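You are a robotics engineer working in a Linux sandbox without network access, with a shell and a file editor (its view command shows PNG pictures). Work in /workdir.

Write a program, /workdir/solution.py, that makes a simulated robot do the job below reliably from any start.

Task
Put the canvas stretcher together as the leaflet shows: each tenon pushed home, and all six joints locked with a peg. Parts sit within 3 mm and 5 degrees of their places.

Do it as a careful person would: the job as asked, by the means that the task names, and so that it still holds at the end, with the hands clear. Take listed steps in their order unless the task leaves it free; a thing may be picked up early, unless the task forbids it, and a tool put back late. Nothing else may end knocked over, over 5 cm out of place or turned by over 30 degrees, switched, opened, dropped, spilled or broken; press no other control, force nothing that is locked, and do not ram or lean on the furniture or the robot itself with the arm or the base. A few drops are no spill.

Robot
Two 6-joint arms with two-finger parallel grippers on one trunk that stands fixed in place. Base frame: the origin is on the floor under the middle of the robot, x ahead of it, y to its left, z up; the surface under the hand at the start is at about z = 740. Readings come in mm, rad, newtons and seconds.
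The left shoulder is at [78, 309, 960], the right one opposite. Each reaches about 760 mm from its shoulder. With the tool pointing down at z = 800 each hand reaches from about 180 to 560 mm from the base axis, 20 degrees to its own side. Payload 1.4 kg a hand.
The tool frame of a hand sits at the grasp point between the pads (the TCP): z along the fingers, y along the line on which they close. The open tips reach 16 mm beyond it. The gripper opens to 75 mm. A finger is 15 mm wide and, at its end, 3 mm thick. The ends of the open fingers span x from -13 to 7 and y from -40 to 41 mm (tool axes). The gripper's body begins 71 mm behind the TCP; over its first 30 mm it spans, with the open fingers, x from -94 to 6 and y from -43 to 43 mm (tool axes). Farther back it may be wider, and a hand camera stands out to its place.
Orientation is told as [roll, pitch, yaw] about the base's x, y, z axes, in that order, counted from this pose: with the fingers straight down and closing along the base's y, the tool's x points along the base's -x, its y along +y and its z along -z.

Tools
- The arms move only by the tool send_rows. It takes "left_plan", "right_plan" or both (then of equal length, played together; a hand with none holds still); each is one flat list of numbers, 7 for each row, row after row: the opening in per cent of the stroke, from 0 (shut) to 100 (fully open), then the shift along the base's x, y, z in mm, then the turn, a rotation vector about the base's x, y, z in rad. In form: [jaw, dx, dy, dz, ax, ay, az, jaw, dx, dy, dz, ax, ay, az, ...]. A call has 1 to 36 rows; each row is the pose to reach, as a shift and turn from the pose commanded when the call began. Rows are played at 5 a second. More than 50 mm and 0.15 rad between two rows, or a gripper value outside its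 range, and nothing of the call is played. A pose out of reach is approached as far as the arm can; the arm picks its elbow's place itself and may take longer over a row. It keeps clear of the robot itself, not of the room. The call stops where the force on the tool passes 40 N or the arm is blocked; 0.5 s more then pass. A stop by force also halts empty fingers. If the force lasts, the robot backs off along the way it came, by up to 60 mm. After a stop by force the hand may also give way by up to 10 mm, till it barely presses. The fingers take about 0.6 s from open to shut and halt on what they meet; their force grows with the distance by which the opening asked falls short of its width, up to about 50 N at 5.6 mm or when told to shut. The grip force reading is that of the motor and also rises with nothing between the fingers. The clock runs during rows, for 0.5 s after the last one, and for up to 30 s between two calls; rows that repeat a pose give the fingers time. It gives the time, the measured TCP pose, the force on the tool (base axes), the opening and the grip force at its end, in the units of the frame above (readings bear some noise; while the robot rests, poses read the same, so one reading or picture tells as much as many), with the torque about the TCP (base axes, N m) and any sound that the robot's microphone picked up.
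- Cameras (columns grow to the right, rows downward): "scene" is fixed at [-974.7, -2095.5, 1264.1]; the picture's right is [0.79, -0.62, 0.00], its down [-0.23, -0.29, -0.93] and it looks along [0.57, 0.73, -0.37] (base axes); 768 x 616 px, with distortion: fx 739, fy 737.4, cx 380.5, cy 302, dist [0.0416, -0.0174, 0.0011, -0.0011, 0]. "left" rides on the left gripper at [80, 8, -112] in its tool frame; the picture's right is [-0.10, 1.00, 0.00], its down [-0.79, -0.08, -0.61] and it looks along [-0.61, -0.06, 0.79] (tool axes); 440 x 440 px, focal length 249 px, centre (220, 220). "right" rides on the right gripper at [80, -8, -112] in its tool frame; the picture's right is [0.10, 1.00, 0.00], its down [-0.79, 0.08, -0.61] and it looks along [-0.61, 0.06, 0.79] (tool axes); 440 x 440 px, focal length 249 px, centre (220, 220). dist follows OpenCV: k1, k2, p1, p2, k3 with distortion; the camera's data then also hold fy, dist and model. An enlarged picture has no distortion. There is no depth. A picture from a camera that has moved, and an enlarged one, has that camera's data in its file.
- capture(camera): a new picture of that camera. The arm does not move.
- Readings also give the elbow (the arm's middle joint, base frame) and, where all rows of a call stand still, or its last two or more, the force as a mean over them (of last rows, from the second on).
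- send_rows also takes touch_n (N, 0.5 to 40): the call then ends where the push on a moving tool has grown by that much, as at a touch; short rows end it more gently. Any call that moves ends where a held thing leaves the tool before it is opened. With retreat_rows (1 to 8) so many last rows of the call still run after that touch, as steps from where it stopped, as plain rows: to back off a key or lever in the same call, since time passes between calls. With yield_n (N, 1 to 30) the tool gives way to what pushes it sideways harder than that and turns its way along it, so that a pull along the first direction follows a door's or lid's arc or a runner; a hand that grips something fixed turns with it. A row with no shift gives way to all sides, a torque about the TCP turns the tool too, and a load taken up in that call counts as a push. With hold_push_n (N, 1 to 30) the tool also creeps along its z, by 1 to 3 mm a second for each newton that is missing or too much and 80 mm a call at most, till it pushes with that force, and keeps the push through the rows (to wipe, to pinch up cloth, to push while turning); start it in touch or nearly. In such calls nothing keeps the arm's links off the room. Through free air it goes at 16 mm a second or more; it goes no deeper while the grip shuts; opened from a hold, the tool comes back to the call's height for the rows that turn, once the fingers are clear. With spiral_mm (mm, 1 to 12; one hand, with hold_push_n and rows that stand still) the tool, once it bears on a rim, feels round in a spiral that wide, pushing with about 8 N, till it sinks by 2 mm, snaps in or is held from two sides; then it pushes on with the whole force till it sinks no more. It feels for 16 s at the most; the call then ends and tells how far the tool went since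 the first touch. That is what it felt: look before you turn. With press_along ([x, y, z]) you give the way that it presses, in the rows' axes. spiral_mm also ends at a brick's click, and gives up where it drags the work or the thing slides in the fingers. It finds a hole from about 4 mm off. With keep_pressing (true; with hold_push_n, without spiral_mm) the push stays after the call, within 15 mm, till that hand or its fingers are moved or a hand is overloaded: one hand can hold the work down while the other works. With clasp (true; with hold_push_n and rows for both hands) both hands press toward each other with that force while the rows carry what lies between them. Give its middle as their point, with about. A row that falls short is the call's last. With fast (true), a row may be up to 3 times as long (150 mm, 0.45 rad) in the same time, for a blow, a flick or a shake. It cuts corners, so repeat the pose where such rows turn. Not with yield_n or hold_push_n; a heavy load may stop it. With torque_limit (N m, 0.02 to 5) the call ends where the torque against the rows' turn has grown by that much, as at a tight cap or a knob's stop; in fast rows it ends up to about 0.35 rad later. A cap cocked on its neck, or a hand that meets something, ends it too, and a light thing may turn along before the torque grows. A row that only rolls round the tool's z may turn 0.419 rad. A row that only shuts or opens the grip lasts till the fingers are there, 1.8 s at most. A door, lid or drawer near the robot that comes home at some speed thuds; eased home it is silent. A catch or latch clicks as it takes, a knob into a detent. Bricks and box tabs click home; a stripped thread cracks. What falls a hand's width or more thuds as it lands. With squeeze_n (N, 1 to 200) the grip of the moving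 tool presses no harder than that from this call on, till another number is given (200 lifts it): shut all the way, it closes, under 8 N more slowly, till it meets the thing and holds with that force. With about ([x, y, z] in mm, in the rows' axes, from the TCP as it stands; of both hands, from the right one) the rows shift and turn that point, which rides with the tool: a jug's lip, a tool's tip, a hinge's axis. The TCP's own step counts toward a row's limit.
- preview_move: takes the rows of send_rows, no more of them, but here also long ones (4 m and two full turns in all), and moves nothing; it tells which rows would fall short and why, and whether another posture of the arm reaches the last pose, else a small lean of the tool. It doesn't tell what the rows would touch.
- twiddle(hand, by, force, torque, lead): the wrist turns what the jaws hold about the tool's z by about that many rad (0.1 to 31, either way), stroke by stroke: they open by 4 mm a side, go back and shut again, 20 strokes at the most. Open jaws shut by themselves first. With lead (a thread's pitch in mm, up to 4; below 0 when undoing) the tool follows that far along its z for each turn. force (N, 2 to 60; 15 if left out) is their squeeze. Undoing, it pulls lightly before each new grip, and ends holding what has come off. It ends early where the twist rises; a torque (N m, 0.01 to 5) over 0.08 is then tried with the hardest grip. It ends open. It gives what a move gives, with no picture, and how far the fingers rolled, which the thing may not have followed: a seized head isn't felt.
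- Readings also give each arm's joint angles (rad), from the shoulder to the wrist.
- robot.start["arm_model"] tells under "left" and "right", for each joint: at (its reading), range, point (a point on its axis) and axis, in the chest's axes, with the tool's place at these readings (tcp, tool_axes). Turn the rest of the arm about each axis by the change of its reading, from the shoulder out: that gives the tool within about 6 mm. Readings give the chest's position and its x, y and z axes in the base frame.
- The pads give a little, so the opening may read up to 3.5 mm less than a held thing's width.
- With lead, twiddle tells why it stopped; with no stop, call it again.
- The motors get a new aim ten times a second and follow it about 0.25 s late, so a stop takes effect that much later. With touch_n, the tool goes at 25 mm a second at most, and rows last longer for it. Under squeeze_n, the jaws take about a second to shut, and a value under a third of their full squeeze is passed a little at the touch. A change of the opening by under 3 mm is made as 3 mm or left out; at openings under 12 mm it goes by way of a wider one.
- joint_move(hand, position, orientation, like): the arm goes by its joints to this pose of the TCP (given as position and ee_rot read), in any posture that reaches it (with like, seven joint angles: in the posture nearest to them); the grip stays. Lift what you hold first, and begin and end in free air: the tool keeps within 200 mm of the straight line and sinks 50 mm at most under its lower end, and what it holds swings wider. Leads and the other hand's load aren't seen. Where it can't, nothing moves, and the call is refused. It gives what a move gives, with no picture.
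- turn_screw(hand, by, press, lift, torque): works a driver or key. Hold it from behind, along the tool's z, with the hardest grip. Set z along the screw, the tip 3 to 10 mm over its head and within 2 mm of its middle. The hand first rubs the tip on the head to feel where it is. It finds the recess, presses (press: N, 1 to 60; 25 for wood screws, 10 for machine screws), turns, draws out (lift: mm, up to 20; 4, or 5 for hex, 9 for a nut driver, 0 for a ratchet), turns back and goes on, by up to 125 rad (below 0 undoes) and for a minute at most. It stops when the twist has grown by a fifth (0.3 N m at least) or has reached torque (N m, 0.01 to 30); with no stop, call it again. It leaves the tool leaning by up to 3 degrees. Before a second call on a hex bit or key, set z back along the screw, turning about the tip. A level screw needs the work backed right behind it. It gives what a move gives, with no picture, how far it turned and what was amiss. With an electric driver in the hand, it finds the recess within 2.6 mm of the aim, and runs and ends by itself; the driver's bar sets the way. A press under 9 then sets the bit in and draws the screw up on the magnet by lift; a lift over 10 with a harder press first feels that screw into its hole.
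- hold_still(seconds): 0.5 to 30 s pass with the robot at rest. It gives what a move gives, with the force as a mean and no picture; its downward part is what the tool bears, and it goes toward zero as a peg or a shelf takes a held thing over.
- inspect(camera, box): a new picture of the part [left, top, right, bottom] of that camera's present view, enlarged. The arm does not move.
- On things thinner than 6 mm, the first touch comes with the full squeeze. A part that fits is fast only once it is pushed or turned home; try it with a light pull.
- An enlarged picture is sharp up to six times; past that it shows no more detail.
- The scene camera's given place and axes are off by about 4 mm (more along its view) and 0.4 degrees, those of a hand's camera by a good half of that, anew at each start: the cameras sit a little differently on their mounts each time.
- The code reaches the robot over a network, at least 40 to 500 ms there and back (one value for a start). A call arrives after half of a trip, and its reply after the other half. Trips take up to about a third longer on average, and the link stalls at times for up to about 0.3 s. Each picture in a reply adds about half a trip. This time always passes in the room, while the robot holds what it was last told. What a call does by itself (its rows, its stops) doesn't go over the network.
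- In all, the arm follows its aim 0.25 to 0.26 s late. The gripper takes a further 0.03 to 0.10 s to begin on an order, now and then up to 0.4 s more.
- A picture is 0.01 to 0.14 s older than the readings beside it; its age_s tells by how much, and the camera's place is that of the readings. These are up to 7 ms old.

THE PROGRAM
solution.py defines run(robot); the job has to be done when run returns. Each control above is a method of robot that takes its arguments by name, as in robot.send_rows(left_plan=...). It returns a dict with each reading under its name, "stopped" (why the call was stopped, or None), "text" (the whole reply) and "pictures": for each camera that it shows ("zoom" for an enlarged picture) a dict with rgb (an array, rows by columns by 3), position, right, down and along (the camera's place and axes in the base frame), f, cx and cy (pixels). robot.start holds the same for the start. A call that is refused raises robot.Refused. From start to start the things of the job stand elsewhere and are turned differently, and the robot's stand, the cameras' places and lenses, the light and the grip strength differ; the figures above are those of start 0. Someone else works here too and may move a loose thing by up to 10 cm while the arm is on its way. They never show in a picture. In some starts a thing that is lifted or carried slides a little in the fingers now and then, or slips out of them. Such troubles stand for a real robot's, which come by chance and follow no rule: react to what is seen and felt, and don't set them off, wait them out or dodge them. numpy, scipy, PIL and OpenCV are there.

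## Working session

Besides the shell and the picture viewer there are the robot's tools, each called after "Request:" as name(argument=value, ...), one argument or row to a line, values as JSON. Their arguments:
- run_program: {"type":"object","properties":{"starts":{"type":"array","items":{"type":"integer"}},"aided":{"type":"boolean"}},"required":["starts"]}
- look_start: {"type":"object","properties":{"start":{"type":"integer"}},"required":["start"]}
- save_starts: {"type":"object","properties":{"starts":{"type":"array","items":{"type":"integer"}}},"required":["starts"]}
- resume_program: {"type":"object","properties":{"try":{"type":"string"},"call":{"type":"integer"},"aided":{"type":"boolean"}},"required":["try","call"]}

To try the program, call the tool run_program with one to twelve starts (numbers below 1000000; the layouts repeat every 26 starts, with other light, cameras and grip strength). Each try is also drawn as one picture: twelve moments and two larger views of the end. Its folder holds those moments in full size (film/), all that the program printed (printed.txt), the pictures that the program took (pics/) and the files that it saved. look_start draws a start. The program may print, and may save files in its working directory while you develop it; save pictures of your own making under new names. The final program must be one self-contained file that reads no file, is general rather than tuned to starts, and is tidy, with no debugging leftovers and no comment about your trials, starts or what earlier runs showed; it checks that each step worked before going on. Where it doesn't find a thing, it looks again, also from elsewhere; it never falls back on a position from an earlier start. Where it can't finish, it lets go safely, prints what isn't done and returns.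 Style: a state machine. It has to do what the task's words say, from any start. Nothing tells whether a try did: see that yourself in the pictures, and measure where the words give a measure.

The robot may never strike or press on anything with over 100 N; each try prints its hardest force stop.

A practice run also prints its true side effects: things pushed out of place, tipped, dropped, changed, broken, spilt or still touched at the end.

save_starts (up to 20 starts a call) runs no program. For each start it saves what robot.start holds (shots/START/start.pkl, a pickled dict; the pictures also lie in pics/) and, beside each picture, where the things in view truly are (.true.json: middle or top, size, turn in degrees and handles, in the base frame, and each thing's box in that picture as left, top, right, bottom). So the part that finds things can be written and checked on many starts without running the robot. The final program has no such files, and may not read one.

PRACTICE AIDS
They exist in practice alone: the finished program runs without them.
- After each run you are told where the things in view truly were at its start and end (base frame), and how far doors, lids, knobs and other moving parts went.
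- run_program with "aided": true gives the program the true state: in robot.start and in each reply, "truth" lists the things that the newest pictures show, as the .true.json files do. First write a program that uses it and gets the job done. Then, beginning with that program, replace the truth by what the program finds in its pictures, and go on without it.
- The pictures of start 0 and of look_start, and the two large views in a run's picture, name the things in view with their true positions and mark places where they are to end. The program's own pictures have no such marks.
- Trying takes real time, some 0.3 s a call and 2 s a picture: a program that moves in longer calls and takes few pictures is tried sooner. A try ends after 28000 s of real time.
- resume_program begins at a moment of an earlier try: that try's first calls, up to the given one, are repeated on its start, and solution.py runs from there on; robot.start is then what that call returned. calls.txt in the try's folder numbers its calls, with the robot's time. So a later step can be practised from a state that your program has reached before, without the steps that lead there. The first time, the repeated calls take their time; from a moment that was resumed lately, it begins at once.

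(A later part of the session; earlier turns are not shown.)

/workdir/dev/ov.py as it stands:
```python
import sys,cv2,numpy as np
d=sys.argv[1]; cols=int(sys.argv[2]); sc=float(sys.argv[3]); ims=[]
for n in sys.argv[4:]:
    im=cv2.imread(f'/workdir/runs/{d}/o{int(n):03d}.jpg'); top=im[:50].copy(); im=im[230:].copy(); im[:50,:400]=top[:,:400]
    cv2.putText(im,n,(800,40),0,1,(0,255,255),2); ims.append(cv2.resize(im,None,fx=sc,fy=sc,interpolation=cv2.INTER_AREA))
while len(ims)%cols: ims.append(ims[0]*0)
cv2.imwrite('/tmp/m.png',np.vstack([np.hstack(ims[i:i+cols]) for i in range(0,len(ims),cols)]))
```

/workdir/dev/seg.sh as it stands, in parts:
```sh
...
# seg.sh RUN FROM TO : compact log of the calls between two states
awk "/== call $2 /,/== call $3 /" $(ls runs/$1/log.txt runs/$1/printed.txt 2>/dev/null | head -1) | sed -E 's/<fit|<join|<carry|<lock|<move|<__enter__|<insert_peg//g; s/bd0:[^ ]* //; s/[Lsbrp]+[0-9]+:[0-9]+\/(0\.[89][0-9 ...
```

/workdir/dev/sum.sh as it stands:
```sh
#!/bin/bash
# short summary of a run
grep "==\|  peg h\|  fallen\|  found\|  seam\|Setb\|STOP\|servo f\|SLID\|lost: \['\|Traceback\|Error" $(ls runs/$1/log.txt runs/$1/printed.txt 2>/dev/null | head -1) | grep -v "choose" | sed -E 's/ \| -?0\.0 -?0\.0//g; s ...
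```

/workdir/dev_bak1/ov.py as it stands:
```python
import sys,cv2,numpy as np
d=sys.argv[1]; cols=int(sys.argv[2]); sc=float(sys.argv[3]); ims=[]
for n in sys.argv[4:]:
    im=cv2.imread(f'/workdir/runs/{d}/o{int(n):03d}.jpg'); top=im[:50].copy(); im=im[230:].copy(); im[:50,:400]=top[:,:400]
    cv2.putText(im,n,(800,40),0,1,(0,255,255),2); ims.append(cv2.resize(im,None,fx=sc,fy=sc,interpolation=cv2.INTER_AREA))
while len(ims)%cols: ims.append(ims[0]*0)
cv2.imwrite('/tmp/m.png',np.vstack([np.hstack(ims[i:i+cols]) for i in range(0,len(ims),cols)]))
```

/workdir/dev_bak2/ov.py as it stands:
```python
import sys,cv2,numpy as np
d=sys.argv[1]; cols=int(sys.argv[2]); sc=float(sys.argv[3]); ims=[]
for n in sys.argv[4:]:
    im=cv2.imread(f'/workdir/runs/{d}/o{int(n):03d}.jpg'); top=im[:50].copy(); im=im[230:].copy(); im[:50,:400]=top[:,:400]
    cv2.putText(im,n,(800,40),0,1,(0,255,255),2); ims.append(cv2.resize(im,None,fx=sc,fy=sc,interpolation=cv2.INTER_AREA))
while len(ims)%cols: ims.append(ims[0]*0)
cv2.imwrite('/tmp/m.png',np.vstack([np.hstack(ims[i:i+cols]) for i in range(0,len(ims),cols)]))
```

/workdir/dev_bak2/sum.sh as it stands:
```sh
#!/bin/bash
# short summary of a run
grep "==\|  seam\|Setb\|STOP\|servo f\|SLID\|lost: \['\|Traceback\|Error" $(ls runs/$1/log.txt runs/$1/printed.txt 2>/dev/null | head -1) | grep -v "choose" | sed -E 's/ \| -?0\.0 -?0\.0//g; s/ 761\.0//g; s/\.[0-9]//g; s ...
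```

```bash
cd /workdir; cat > dev/pegs.sh <<'E'
#!/bin/bash
# per insertion: grip tilt, number of eye looks, and where the peg was after each attempt
awk '/ lock L/{printf "\n%s h%s ", $3, $NF} /^     take p/{printf "%s t%d: ", substr($3,1,1), 90+$9} /EYE/{printf "."} /watch_peg<insert_peg/{for(i=1;i<=NF;i++) if($i=="rel") printf "(%s %s %s) ", $(i+1),$(i+2),$(i+3)} /peg height/{printf " H%s",$3} /Setback/{printf " SB"}' runs/$1/log.txt | tr -d '[' | cut -c1-150
E
chmod +x dev/pegs.sh; dev/pegs.sh 034_start3; echo; awk '/ lock L/{n++} n==3' runs/034_start3/log.txt | sed -E 's/<_tk2|<_sk|<_c//g;s/bd0:[^ ]* //' | cut -c1-170 | sed -n 8,24p; dev/sum.sh 034_start3 140 | sed -n '/^5[5-9][0-9] /,/^76[0-9]/p' | head -30
```

```text
261 h2 r t40:  SB
278 h2 r t112: 
297 h2 r t52:  SB
304 h2 r t52: ...(129.9 3.0 12.7)  H-0.1
341 h1 r t90:  SB
357 h1 r t112: 
376 h1 r t52: ..(-0.1 2.2 11.7)  H-0.2
411 h0 r t28:  SB
425 h0 r t28:  SB
443 h0 
456 h0 r t112: 
475 h0 r t52: .....(-135.5 6.6 25.7) ....(-130.0 4.5 17.9)  H-0.2 SB
758 h2 r t28:  SB
775 h2 r t16:  SB
790 h2 r t16: ....(130.3 2.1 12.2)  H-0.8
829 h1 r t16: ....(-0.1 1.7 14.9)  H-0.5
876 h0 r t28: .....(-130.5 2.3 15.9)  H-0.7 H-0.6 H-0.5 H-0.6

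== call 300 t 585 seek p11+0[475.6 -126.7 780.9 | 0.2 0.3 -90.2]
  125 R search<seek 
     found p11 [459.4 -126.5 777.0 | -0.1 -1.3 -92.1] 65 0.98
X  seek p11 [459.4 -126.5 777.0 | -0.1 -1.3 -92.1] ([454.5, -123.0, 778.0], -3.0, 90)
== call 304 t 595 choose L1[431.4 -3.2 761.0 | -0.0 0.0 -89.9] gaps -0.2 -0.0 -0.3 pegs - - -
553 t 1077 lay br5[520 27 90] [574 0 -179]
553 t 1077 move br5+6[520 27 90] left o-27 t40 f-0 -> [574 0 -179]
575 t 1123 lay L2[555 324 -179] [431 0 -90]
575 t 1123 move L2+0[555 324 -179] left o0 t22 f-0 -> [435 308 -89]
594 t 1164 lay L2[436 308 -90] [431 0 -90]
594 t 1164 move L2+0[436 308 -90] left o-15 t22 f180 -> [431 0 -90]
614 t 1205 fit br5[574 -2 179] L2[432 -1 -91] 1
        servo failed [-13  08 -06] [ 01 -06 -07] sag [ 19  03 -12]
        servo failed [ 0  -1  -03] [-0  -05  01] sag [-06 -15 -19]
        servo failed [-11 -05 -07] [-09 -03 -02] sag [-04 -21 -31]
Setback: the brace does not go into its mortise
703 t 1359 recover
706 t 1363 fit br5[560 -8 177] L2[428 -0 -92] 1
747 t 1438 check_seam L2[428 -0 -92] 1
     seam 0 believed 0
751 t 1444 check_seam L2[428 -1 -92] 2
     seam 0 believed 1
754 t 1448 check_seam L2[428 -2 -92] 0
     seam 0 believed 0
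758 t 1456 lock L2[428 -2 -92] 2
Setback: forced drop
772 t 1485 recover
772 t 1485 seek p10+0[542 -193 759 15]
     found p10 [568 -221 769 ^ -1 0] 37 09
775 t 1487 lock L2[428 -2 -92] 2
Setback: forced drop
786 t 1510 recover
787 t 1511 seek p10+0[569 -223 759 160]
     found p10 [566 -223 769 ^ -0 -0] 40 10
790 t 1512 lock L2[428 -2 -92] 2
```

```bash
cd /workdir; awk '/== call 614 .* fit/,/== call 747/' runs/034_start3/log.txt | grep "slide\|servo\|==\|Setb\|watch<join" | awk '!/L watch/ || 1' | sed -E 's/bd0:[^ ]* //; s/[Lsbrp]+[0-9]+:[0-9]+\/[01]\.[0-9]+\([0-9]+\/[0-9.]+\) ?//g; s/<join<fit|<join//' | cut -c1-120 | awk 'NR<3 || /slide|==|servo/' | head -40; echo; awk '/== call 475 .* lock/,/== call 52[0-9]/' runs/034_start3/log.txt | grep "rel\|EYE" | sed -E 's/bd0:[^ ]* //; s/[Lsbr]+[0-9]+:[0-9]+\/[01]\.[0-9]+\([0-9]+\/[0-9.]+\) ?//g' | cut -c1-130 | head -24
```

```text
== call 614 t 1205 fit br5[574.5 -2.5 761.0 | 0.0 0.0 179.4] L2[432.4 -1.8 761.0 | 0.0 -0.0 -91.0] 1
  265 L watch rel [0.2 143.1 -0.4 | 0.1 -0.1 -89.0] F [ 0.3 -0.5 16.5]
  271 L watch<slide rel [-1.7 130.1 0.3 | -0.6 -0.1 -89.6] F [ 0.9  0.5 14.8]
  272 R watch<slide rel [-0.3 130.5 -0.3 | -0.6 -0.1 -89.5] F [ 5.6  1.7 -0.4]
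  279 L watch<slide rel [-0.1 126.4 0.3 | -0.5 0.0 -90.3] F [ 0.9 -0.7 15.5]
  280 R watch<slide rel [1.2 126.9 -0.3 | -0.6 -0.0 -90.5] F [2.8 2.1 0.1]
        servo failed [-1.03  0.78 -0.86] [ 0.11 -0.26 -0.07] sag [ 1.09  0.33 -1.12]
  287 L watch<slide rel [-3.8 130.8 0.6 | -0.8 -0.0 -90.1] F [ 0.1 -0.4 15.5]
  288 R watch<slide rel [-2.4 131.7 0.1 | -0.8 -0.1 -90.1] F [ 3.8  1.2 -0.1]
        servo failed [ 0.6  -1.9  -0.43] [-0.1  -0.15  0.01] sag [-0.16 -1.55 -1.99]
  295 L watch<slide rel [0.2 130.4 0.6 | -0.6 -0.1 -89.6] F [ 1.4 -0.5 14. ]
  296 R watch<slide rel [1.5 131.7 -0.1 | -0.7 -0.1 -89.4] F [ 2.5 -1.  -0.9]
  301 L watch<slide rel [-3.9 130.7 0.5 | -0.8 -0.1 -90.1] F [-0.9  0.2 15.4]
  302 R watch<slide rel [-2.8 131.4 -0.1 | -0.8 -0.1 -90.0] F [ 1.3 -0.9 -0.4]
        servo failed [-1.31 -0.05 -0.77] [-0.09 -0.33 -0.12] sag [-0.44 -2.11 -3.51]
  309 L watch<slide rel [-0.8 128.1 0.4 | -0.4 -0.0 -90.1] F [-0.2 -0.8 14.9]
  310 R watch<slide rel [0.3 129.3 -0.2 | -0.4 -0.1 -90.0] F [4.3 0.9 1. ]
== call 703 t 1359 recover
== call 706 t 1363 choose L1[660.1 -13.4 761.0 | -0.0 -0.0 87.1] gaps -0.0 -0.0 -0.0 pegs 0.0 0.0 0.0
== call 706 t 1363 fit br5[560.2 -8.3 761.0 | 0.0 0.0 177.1] L2[428.2 -0.9 761.0 | -0.0 0.0 -92.6] 1
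  325 L watch<slide rel [-1.6 122.9 0.4 | -0.2 -0.0 -89.9] F [ 0.6  0.2 16. ]
  326 R watch<slide rel [0.1 123.4 -0.2 | -0.2 0.0 -90.0] F [-1.8 -1.6 -0.1]
  327 L watch<slide rel [-0.4 99.2 -0.3 | 0.2 0.2 -89.9] F [-0.1 -0.5 14.4]
  328 R watch<slide rel [-0.0 100.0 -0.4 | 0.2 0.0 -89.9] F [-2.5 -4.4  1.1]
== call 747 t 1438 check_seam L2[428.1 -0.9 761.0 | -0.0 0.0 -92.7] 1

  203 R watch_peg<watch p6:46/1.00(12/1.0) rel [-131.2 2.8 43.0 ^ 0.0 -0.1] F [-0.4  0.7 -0.7]
  204 L watch<insert_peg  EYE [-131.2 1.6 43.3 ^ -0.0 0.4] 26/1.00
  205 R watch_peg<watch p6:44/0.98(11/0.9) rel [-130.1 2.5 32.6 ^ 0.4 0.5] F [ 3.   2.6 -0.3]
  206 L watch<insert_peg  EYE [-130.3 3.4 32.5 ^ 0.4 0.5] 25/1.00
  207 R watch_peg<watch p6:45/1.00(11/1.0) rel [-129.2 2.1 32.6 ^ -0.0 0.3] F [-0.4 -1.6  0.6]
  208 L watch<insert_peg  EYE [-129.2 2.1 32.6 ^ -0.0 0.3] 25/1.00
  209 R watch_peg<watch p6:45/1.00(11/1.0) rel [-127.7 1.9 28.3 ^ -0.3 0.3] F [ 2.8  4.3 -1.4]
  210 L watch<insert_peg  EYE [-127.7 1.6 28.4 ^ -0.3 0.3] 25/0.97
  211 R watch_peg<watch p6:44/1.00(11/1.0) rel [-129.7 1.7 33.7 ^ 0.0 0.3] F [0.3 0.6 0.1]
  212 L watch<insert_peg  EYE [-129.8 2.3 33.6 ^ 0.0 0.2] 25/1.00
  213 R watch_peg<insert_peg<lock p6:44/1.00(11/1.0) rel [-135.5 6.6 25.7 ^ 1.5 -1.5] F [1.  0.7 2.6]
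  214 R watch_peg<watch p6:44/1.00(11/1.0) rel [-129.0 1.6 32.2 ^ -0.0 0.3] F [-0.8 -0.5 -0.1]
  215 L watch<insert_peg  EYE [-129.1 1.8 32.2 ^ -0.0 0.4] 25/1.00
  216 R watch_peg<watch p6:44/1.00(11/1.0) rel [-131.4 1.7 33.8 ^ 0.3 -0.3] F [-0.2  0.5  0.2]
  217 L watch<insert_peg  EYE [-131.5 2.1 33.7 ^ 0.3 -0.3] 25/1.00
  218 R watch_peg<watch p6:44/1.00(11/1.0) rel [-131.1 1.2 31.5 ^ 0.1 0.1] F [ 0.1  0.7 -0.1]
  219 L watch<insert_peg  EYE [-131.1 1.3 31.5 ^ 0.1 0.1] 24/0.97
  220 R watch_peg<watch p6:45/1.00(11/1.0) rel [-129.7 2.3 30.6 ^ -0.2 0.1] F [1.7 3.1 0.2]
  221 L watch<insert_peg  EYE [-129.7 2.7 30.5 ^ -0.2 0.1] 24/1.00
  222 R watch_peg<insert_peg<lock p6:29/1.00(7/1.0) rel [-130.0 4.5 17.9 ^ 0.7 -0.4] F [ 2.9  4.8 -0.7]
  223 R watch_peg<drive_peg<insert_peg<lock p6:20/1.00(9/1.0) rel [-129.2 0.7 9.0 ^ -0.5 0.7] F [ 0.4 -0.2  3.7]
```

```bash
cd /workdir; python3 dev/ov.py 034_start3 3 0.58 271 272 279 280 309 325;  awk '/== call 614 .* fit/,/== call 703/' runs/034_start3/log.txt | grep "R watch" | sed -E 's/bd0:[^ ]* //; s/[Lsbrp]+[0-9]+:[0-9]+\/[01]\.[0-9]+\([0-9]+\/[0-9.]+\) ?//g; s/<join<fit|<join//' | cut -c1-120 | head -12
```

```text
  266 R watch rel [0.5 142.9 -0.3 | 0.1 -0.0 -89.1] F [-0.4 -1.   0.3]
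  268 R watch rel [-1.4 138.0 -0.3 | -0.1 -0.1 -89.8] F [-0.5 -1.1  0.2]
  270 R watch rel [-0.7 137.2 -0.2 | -0.0 -0.1 -89.9] F [1.4 0.4 0.5]
  272 R watch<slide rel [-0.3 130.5 -0.3 | -0.6 -0.1 -89.5] F [ 5.6  1.7 -0.4]
  274 R watch rel [-0.2 136.1 -0.7 | 0.1 -0.1 -89.7] F [-0.2  0.4  0.1]
  276 R watch rel [-1.1 136.3 -0.7 | 0.0 -0.1 -90.1] F [-2.8 -0.8  1. ]
  278 R watch rel [0.2 138.0 -0.5 | -0.1 -0.2 -89.6] F [-4.4 -2.6  1.3]
  280 R watch<slide rel [1.2 126.9 -0.3 | -0.6 -0.0 -90.5] F [2.8 2.1 0.1]
  282 R watch rel [-0.8 135.5 -0.9 | 0.3 -0.1 -90.1] F [-4.  -2.5  1.1]
  284 R watch rel [-0.7 136.9 -0.5 | 0.0 -0.2 -89.9] F [1.1 1.5 1.9]
  286 R watch rel [-0.6 139.0 -0.1 | 0.1 -0.3 -89.9] F [-1.2 -1.9  0.3]
  288 R watch<slide rel [-2.4 131.7 0.1 | -0.8 -0.1 -90.1] F [ 3.8  1.2 -0.1]
```

View /tmp/m.png

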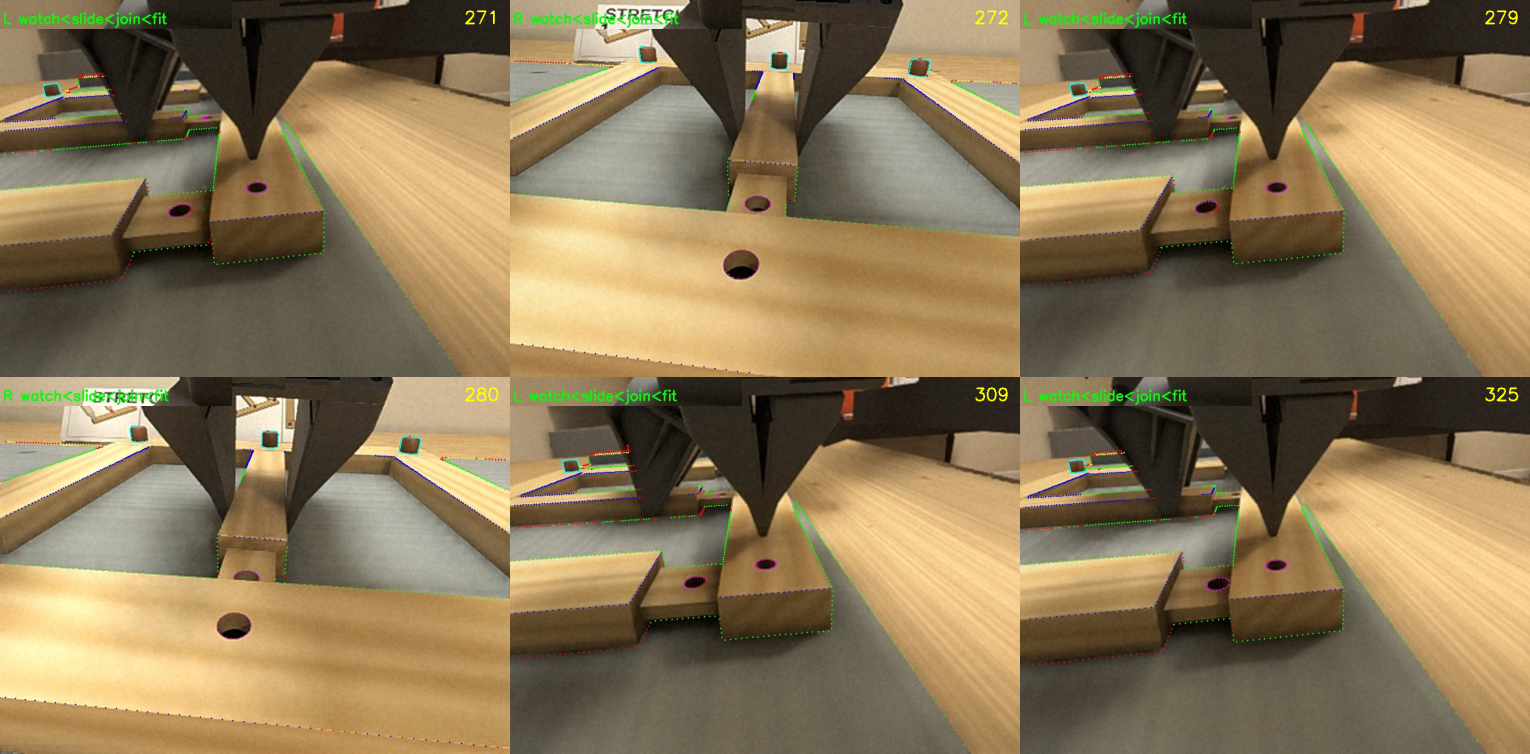

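```bash
cd /workdir && cp -r dev dev_bak3 && ls dev && wc -l dev/p*.py && cat dev/build.sh && cat dev/p1_geom.py
```

```text
base.py
build.sh
calib.py
dbg.py
ed.py
hooks.py
kin.py
lint.py
mont.py
off1.py
off2.py
old
ov.py
p1_geom.py
p2_vision.py
p3_world.py
p4_arm.py
p5_plan.py
p6_skills.py
p7_job.py
pegmap.py
pegs.sh
resume.sh
seg.sh
sum.sh
vis0.py
x1.py
x2.py
x3.py
x4.py
x5.py
x6.py
x7.py
xh.py
  142 dev/p1_geom.py
  325 dev/p2_vision.py
  294 dev/p3_world.py
  176 dev/p4_arm.py
  273 dev/p5_plan.py
  369 dev/p6_skills.py
  287 dev/p7_job.py
   36 dev/pegmap.py
 1902 total
#!/bin/bash
cd /workdir; cat dev/p[1-9]_*.py "$@" > solution.py; python3 -m py_compile solution.py
"""Puts a canvas stretcher together with two soft arms and their hand cameras.

Models of the board, the bars and the pegs are fitted to the edges in each picture; the same fit tells how far the arms
truly are from their readings. A state machine (Job) goes through the leaflet's steps. Lengths are in mm.
"""
from collections import Counter, namedtuple
from contextlib import contextmanager, suppress
from functools import lru_cache, partial
from itertools import combinations, product

import cv2
import numpy as np
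from scipy.linalg import block_diag
from scipy.ndimage import gaussian_filter
from scipy.spatial import cKDTree
from scipy.spatial.transform import Rotation


class Setback(Exception):
    """A step did not work out."""


# ---------------------------------------------------------------- poses

UP = np.array([0.0, 0.0, 1.0])
TOOL_DOWN = np.diag([-1.0, 1.0, -1.0])


def turn(vector):
    return cv2.Rodrigues(np.asarray(vector, float))[0]


def pose(rotation, place=(0, 0, 0)):
    T = np.eye(4)
    T[:3, :3], T[:3, 3] = rotation, place
    return T


def flat(x=0.0, y=0.0, z=0.0, yaw=0.0):
    """A level pose; yaw is in degrees."""
    return pose(turn(UP * np.radians(yaw)), (x, y, z))


def yaw_of(T):
    return np.degrees(np.arctan2(T[1, 0], T[0, 0]))


def inverse(T):
    return pose(T[:3, :3].T, -T[:3, :3].T @ T[:3, 3])


def apply(T, points):
    return np.asarray(points, float) @ T[:3, :3].T + T[:3, 3]


def nudged(T, step):
    """T shifted by step[:3] and turned about its own origin by step[3:], both in the outer axes."""
    return pose(turn(step[3:]) @ T[:3, :3], T[:3, 3] + step[:3])


def shifted(T, shift):
    return pose(T[:3, :3], T[:3, 3] + shift)


def step_between(a, b):
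    return np.r_[b[:3, 3] - a[:3, 3], Rotation.from_matrix(b[:3, :3] @ a[:3, :3].T).as_rotvec()]


def distance(a, b, arm=100.0):
    """How far two poses are apart, a turn counting as the way of a point at that arm."""
    step = step_between(a, b)
    return np.linalg.norm(step[:3]) + arm * np.linalg.norm(step[3:])


def line(a, b, pace=30.0):
    """Poses from a to b, at most pace apart."""
    step = step_between(a, b)
    n = int(max(1, np.ceil(np.linalg.norm(step[:3]) / pace), np.ceil(np.linalg.norm(step[3:]) / 0.1)))
    return [nudged(a, step * (i + 1) / n) for i in range(n)]


def hand_pose(place, yaw, tilt, lean=0.0):
    """Yaw turns the hand about the vertical, tilt points it away from its camera, lean to its left (degrees)."""
    return pose(Rotation.from_euler("ZXY", [yaw, lean, -tilt], degrees=True).as_matrix() @ TOOL_DOWN, place)


def lever(offset):
    """Maps a small step of a body at one point to its step at a point lying offset farther on."""
    M = np.eye(6)
    M[:3, 3:] = np.cross(offset, np.eye(3))
    return M


def both_axes(R):
    return np.kron(np.eye(2), R)


class Chain:
    """Kinematics of an arm: a turn about the vertical, three joints that pitch, a wrist that swings and rolls."""

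    AXES = np.eye(3)[[2, 1, 1, 1, 0, 2]]
    LINKS = np.array([(20, 0, 0), (0, 0, 264), (-60, 0, 245), (0, 0, 73.6), (0, 0, 0), (44, 0, 166.6)])
    LOW = np.array([-2.5, -1.53, 0.65, -1.53, -1.53, -2.05])        # the elbow keeps well away from straight
    HIGH = np.array([2.5, 2.05, 3.05, 1.53, 1.53, 2.05])

    def __init__(self, start, side):
        points = np.array(start["arm_model"][side]["point"])
        self.base = np.r_[points[0, :2], points[1, 2]] + start["chest position"]

    def forward(self, q):
        """The tool's pose and the Jacobian."""
        R, place, points, axes = np.eye(3), self.base, [], []
        for axis, angle, link in zip(self.AXES, q, self.LINKS):
            points.append(place)
            axes.append(R @ axis)
            R = R @ turn(axis * angle)
            place = place + R @ link
        return pose(R, place), np.vstack([np.cross(axes, place - np.array(points)).T, np.transpose(axes)])

    def solve(self, T):
        """The joint angles for a tool pose; out of reach, the arm comes out stretched."""
        wrist = apply(T, -self.LINKS[5]) - self.base
        heading = np.arctan2(wrist[1], wrist[0])
        R = turn(-UP * heading) @ T[:3, :3]
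        pitch = np.arctan2(R[0, 2], R[2, 2]) % (2 * np.pi)
        swing, roll = np.arctan2(-R[1, 2], np.hypot(*R[1, :2])), np.arctan2(R[1, 0], R[1, 1])
        shoulder, upper, fore, hand = np.linalg.norm(self.LINKS[:4], axis=1)
        out, up = np.hypot(*wrist[:2]) - shoulder - hand * np.sin(pitch), wrist[2] - hand * np.cos(pitch)
        bend = np.arccos(np.clip((out ** 2 + up ** 2 - upper ** 2 - fore ** 2) / (2 * upper * fore), -1, 1))
        lift = np.arctan2(out, up) - np.arctan2(fore * np.sin(bend), upper + fore * np.cos(bend))
        elbow = bend - np.arctan2(self.LINKS[2, 0], self.LINKS[2, 2])
        return np.array([heading, lift, elbow, pitch - lift - elbow, swing, roll])

    def room(self, q):
        return min((q - self.LOW).min(), (self.HIGH - q).min())

    def bent(self, T, change):
        """What becomes of a tool pose when the joint angles change."""
        q = self.solve(T)
        return self.forward(q + change)[0] @ inverse(self.forward(q)[0]) @ T
```

```bash
cd /workdir && cat dev/p7_job.py
```

```text
# ---------------------------------------------------------------- the job

# x, y, z, yaw and tilt of the left hand, round by round; the right hand mirrors them
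ROUNDS = (((430, 330, 920, 0, 0), (450, 170, 915, -10, 5), (440, 10, 900, -25, 12)),
          ((500, 260, 910, 15, 10), (510, 90, 900, -15, 20), (400, 420, 940, -20, 8)),
          ((300, 480, 930, 10, 0), (280, 260, 930, -10, 0), (300, 60, 930, -40, 0), (520, 480, 910, 10, 15)))
HOME_WITHIN = 1.3
FOUND = 0.1
MAX_SETBACKS = 10                   # in a row, with no joint locked in between
MAX_STATES = 300


class Job:
    """The state machine: each state does one thing and returns the next state."""

    def __init__(self, robot):
        self.robot, self.hands = robot, Hands(robot)
        self.world, self.kit = self.hands.world, self.hands.kit
        self.first = self.second = None         # the long bars, in the order of the leaflet
        self.seams = {}                         # the gaps measured since parts were last joined, by long bar and mortise
        self.tries = Counter()                  # by joint, peg or lost part
        self.setbacks, self.inspected = 0, False

    def run(self):
        state = self.survey
        for _ in range(MAX_STATES):
            try:
                state = state()
            except (Setback, self.robot.Refused) as setback:
                print("Setback:", setback)
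                self.setbacks += 1
                state = self.recover if self.setbacks < MAX_SETBACKS else None
            if state is None:
                break
        self.finish()

    # -------- finding things

    def lost(self):
        """The units that are lost, the one last touched first."""
        return sorted((unit for unit in self.kit.units() if unit[0].lost), key=lambda unit: unit[0] not in self.hands.handled)

    def search(self, arm):
        """Takes a picture and looks in it for all that is lost. Returns the edges that are left over."""
        world, kit, picture = self.world, self.kit, self.hands.look(arm)
        if kit.board.lost and world.find_flat(arm, picture, [kit.board]):
            for index, peg in enumerate(kit.pegs):
                world.pin(peg, kit.board, index)
        if kit.board.lost:
            return None
        for unit in self.lost():
            if unit[0].kind != "peg":
                world.find_flat(arm, picture, unit)
        left_over = StrayEdges(picture, arm.camera, world.edges.pixels[world.good])
        for spot in world.peg_spots(arm, picture):
            pegs = [peg for peg, *others in self.lost() if peg.kind == "peg"]
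            if pegs:
                nearest = min(pegs, key=lambda peg: np.linalg.norm(peg.place - spot))
                world.find_peg(arm, arm.picture(spot, 3.5), nearest, spot)
        return left_over

    def survey(self):
        """Looks all over the bench."""
        for views in ROUNDS:
            for arm in self.hands.arms:
                self.hands.park(arm.other)
                for x, y, z, yaw, tilt in views:
                    arm.travel(hand_pose((x, y * arm.sign, z), yaw * arm.sign, tilt), jaw=FULL_GAP)
                    self.search(arm)
            if not self.lost():
                return self.choose
        raise Setback("not found: " + ", ".join(unit[0].kind for unit in self.lost()))

    def seek(self, unit):
        """Looks from three sides at where a unit was last; it may have fallen onto something."""
        part, views = unit[0], []
        self.tries[part] += 1
        change = self.tries[part] % 3 - 1
        for yaw in (0, -50, 50):
            views.append(self.search(self.hands.view(part.place, np.add(OVERVIEW, (25 * change, 0, 0)), yaw + 15 * change)))
            if not part.lost:
                return self.choose
        for doubt in (25, 45, 70) if part.kind != "peg" else ():
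            T, score = self.world.find_fallen(unit, views, doubt)
            if score > FOUND:
                self.world.put(unit, T, spread(2, 1, 1.5, 1.5))
                return self.choose
        return self.survey

    # -------- choosing the step

    def choose(self):
        """Picks the first step of the leaflet that is not done."""
        kit, work_place = self.kit, self.kit.work_place()
        for unit in self.lost():
            return partial(self.seek, unit) if unit[0].seen else self.survey
        for part, *_ in kit.units():
            kit.tighten(part)
        for part, *_ in sorted(kit.units(), key=lambda unit: -unit[0].place[2]):
            if part.kind == "peg":
                if part.pose[2, 0] < -0.7:
                    return partial(self.topple, [part])
            elif distance(part.pose, part.level) > 5:
                return partial(self.topple if part.pose[2, 2] < 0.96 else self.rescue, kit.body(part))
        self.first, self.second = sorted(kit.longs, key=lambda bar: (
            -sum(((bar, i) in kit.locks) + (kit.member_in(bar, i) is not None) for i in range(3)),
            distance(bar.pose, work_place)))
        for bar in (self.first, self.second):
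            empty = [index for index in (0, 2, 1) if kit.member_in(bar, index) is None]
            unlocked = [index for index in (2, 1, 0) if (bar, index) not in kit.locks]
            if not unlocked:
                continue
            for index in unlocked:
                if index not in empty and kit.peg_in(bar, index):
                    return partial(self.check_peg, bar, index)
            if bar is self.second and len(empty) == 3:
                return self.bring_together
            if empty and distance(bar.pose, work_place) > (15 if len(empty) == 3 else 45):
                return partial(self.lay, bar, [work_place])
            if empty:
                return partial(self.bring_member, bar, empty[0])
            for joint in [(bar, index) for index in unlocked]:
                if joint not in self.seams:
                    return partial(self.check_seam, *joint)
                if self.seams[joint] > min(HOME_WITHIN + 0.4 * max(0, self.tries[joint] - 1), 2.5):
                    return partial(self.fit, kit.member_in(*joint), *joint)
            return partial(self.lock, bar, unlocked[0])
        return None if self.inspected else self.inspect

    # -------- moving things

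    def move(self, body, leg):
        self.hands.carry(body, leg)
        self.hands.set_down(leg.grip.arm, body[0], leg.goal)
        return self.choose

    def topple(self, body):
        """Sweeps across what leans or stands on edge, so that it falls flat."""
        part = body[0]
        floor = apply(part.pose, part.shape.points)[:, 2].min()
        middle = np.r_[part.place[:2], floor + 23]
        way = self.kit.elbow_room(body) if part.pose[2, 2] < 0.3 else part.pose[:3, 2] * (1, 1, 0)
        way /= np.linalg.norm(way)
        self.hands.rake(body, middle - 32 * way, middle + 35 * way, 0)
        return self.choose

    def freeing(self, body):
        """The state that draws a body away from its neighbours, if they leave the fingers no room."""
        if self.kit.costs(body, self.kit.grips(body), body[0].pose).min() < np.inf:
            return None
        return partial(self.drag, body, self.kit.elbow_room(body))

    def drag(self, body, shift):
        """Draws a bar along by its top, a peg by the near slope of its head."""
        if body[0].kind == "peg":
            start, force = apply(body[0].pose, (7, 0, 5)) - 4 * shift / np.linalg.norm(shift), 1
        else:
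            start, force = apply(body[0].pose, UP * 9), 6
        self.hands.rake(body, start, start + shift, force)
        return self.choose

    def rescue(self, body):
        """Has a body that does not lie flat on the board laid in a free place."""
        return self.freeing(body) or partial(self.move, body, self.kit.aside(body, lambda T: True))

    def clearing(self, body, goal):
        """The state that clears away what lies where a body is to go, if anything does."""
        taken = apply(goal, footprint(body))
        for part in self.kit.in_the_way(taken, body + self.kit.body(self.kit.board), 6):
            blocker = self.kit.body(part)
            tree, points = cKDTree(taken), footprint(blocker)
            return self.freeing(blocker) or partial(
                self.move, blocker, self.kit.aside(blocker, lambda T: tree.query(apply(T, points))[0].min() > 30))
        return None

    def lay(self, part, goals):
        body = self.kit.body(part)
        return self.clearing(body, goals[0]) or self.freeing(body) or partial(self.move, body, self.kit.route(body, goals))

    # -------- the steps of the leaflet

    def bring_member(self, bar, index):
        """Has a member laid in front of its mortise."""
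        kit = self.kit
        goals = [seat(bar.pose, index, STAND_OFF) @ flat(yaw=yaw) for yaw in (0, 180)]
        loose = [member for member in (kit.members[2:] if index == 1 else kit.members[:2]) if bar not in kit.body(member)]
        member = min(loose, key=lambda member: min(distance(member.pose, T, 20) for T in goals))
        if kit.gap(member, bar, index) < STAND_OFF + 15:
            return partial(self.fit, member, bar, index)
        return partial(self.lay, member, goals)

    def bring_together(self):
        """Has the half frame turned round, and the second long bar laid in front of its tenons."""
        kit, brace, bar = self.kit, self.kit.members[2], self.second
        waiting = seat(flat(), 1, STAND_OFF) @ flat(yaw=180) @ facing(brace, self.first)
        if distance(brace.pose, kit.work_place() @ waiting) > 30:
            return partial(self.lay, brace, [kit.work_place() @ waiting])
        if kit.gap(brace, bar, 1) > STAND_OFF + 15:
            return partial(self.lay, bar, [brace.pose @ inverse(waiting)])
        return partial(self.fit, brace, bar, 1)

    def fit(self, member, bar, index):
        self.seams.clear()
        self.hands.join(member, bar, index)
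        self.tries[bar, index] += 1
        return partial(self.check_seam, bar, index)

    def check_seam(self, bar, index):
        if self.kit.member_in(bar, index) is not None:
            arm = self.hands.view(bar.hole(index), CLOSE_UP, yaw_of(bar.pose) % 180 - 90)
            self.seams[bar, index] = self.hands.measure_seam(arm, bar, index)
        return self.choose

    def lock(self, bar, index):
        """Sets a peg into a joint; one that lies where it can't be picked up for that is laid elsewhere first."""
        def handy(T):
            return all(kit.costs([peg], grips, T @ flat(x, y, 0, y)).min() < 3.5 for x, y in product((-6, 6), repeat=2))

        kit, hands, peg = self.kit, self.hands, self.kit.next_peg(index)
        grips = kit.peg_grips(peg, bar.hole(index))
        arm = hands.take_peg(peg, grips)
        if arm is None and peg.standing:
            raise Setback("no arm reaches both a peg and its hole")
        if arm is None:
            return self.freeing([peg]) or partial(
                self.move, [peg], kit.aside([peg], handy, lambda T: distance(T, peg.pose, 0) > 30))
        hands.lift_peg(arm, peg)
        return self.pegged(hands.insert_peg(arm, peg, bar, index), bar, index)

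    def pegged(self, went_in, bar, index):
        if not went_in:
            self.seams[bar, index] = np.inf     # the member is to get another push
            raise Setback("a peg does not go in")
        return self.choose

    def check_peg(self, bar, index):
        peg = self.kit.peg_in(bar, index)
        height = self.hands.measure_peg(self.hands.view(bar.hole(index), CLOSE_UP), peg, bar, index)
        if height > min(HOME_WITHIN + 0.5 * self.tries[peg], 2.6):
            return partial(self.press_peg, peg, bar, index)
        self.kit.lock(bar, index)
        self.setbacks = 0
        return self.choose

    def press_peg(self, peg, bar, index):
        self.tries[peg] += 1
        arm = self.hands.take_peg(peg, self.kit.peg_grips(peg, peg.place))
        if arm is None:
            raise Setback("a peg that stands out is out of reach")
        goal = shifted(arm.pose, bar.hole(index) - peg.place)
        return self.pegged(self.hands.drive_peg(arm, peg, bar, index, goal), bar, index)

    def inspect(self):
        """Has the pegs of the first long bar checked once more, since they have been carried about."""
        for index in range(3):
            del self.kit.locks[max(self.kit.longs, key=lambda bar: bar.place[0]), index]
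        self.inspected = True
        return self.choose

    # -------- setbacks and the end

    def recover(self):
        """Frees both hands, the empty one first."""
        for arm in sorted(self.hands.arms, key=lambda arm: len(arm.held)):
            self.hands.free(arm)
        return self.choose

    def rest(self):
        self.recover()
        for arm in self.hands.arms:
            self.hands.park(arm)

    def finish(self):
        """Takes the hands away, and tells what is left to do."""
        for _ in range(3):
            with suppress(Setback, self.robot.Refused):
                self.rest()
                break
        joints = [(bar, index) for bar in self.kit.longs for index in range(3) if (bar, index) not in self.kit.locks]
        apart = sum(self.seams.get(joint, np.inf) > HOME_WITHIN for joint in joints)
        print(f"Not done: {len(joints)} joints have no peg pressed home, and {apart} of them are not known to be closed."
              if joints else "Done: all six joints are closed and locked.")


def run(robot):
    Job(robot).run()
```

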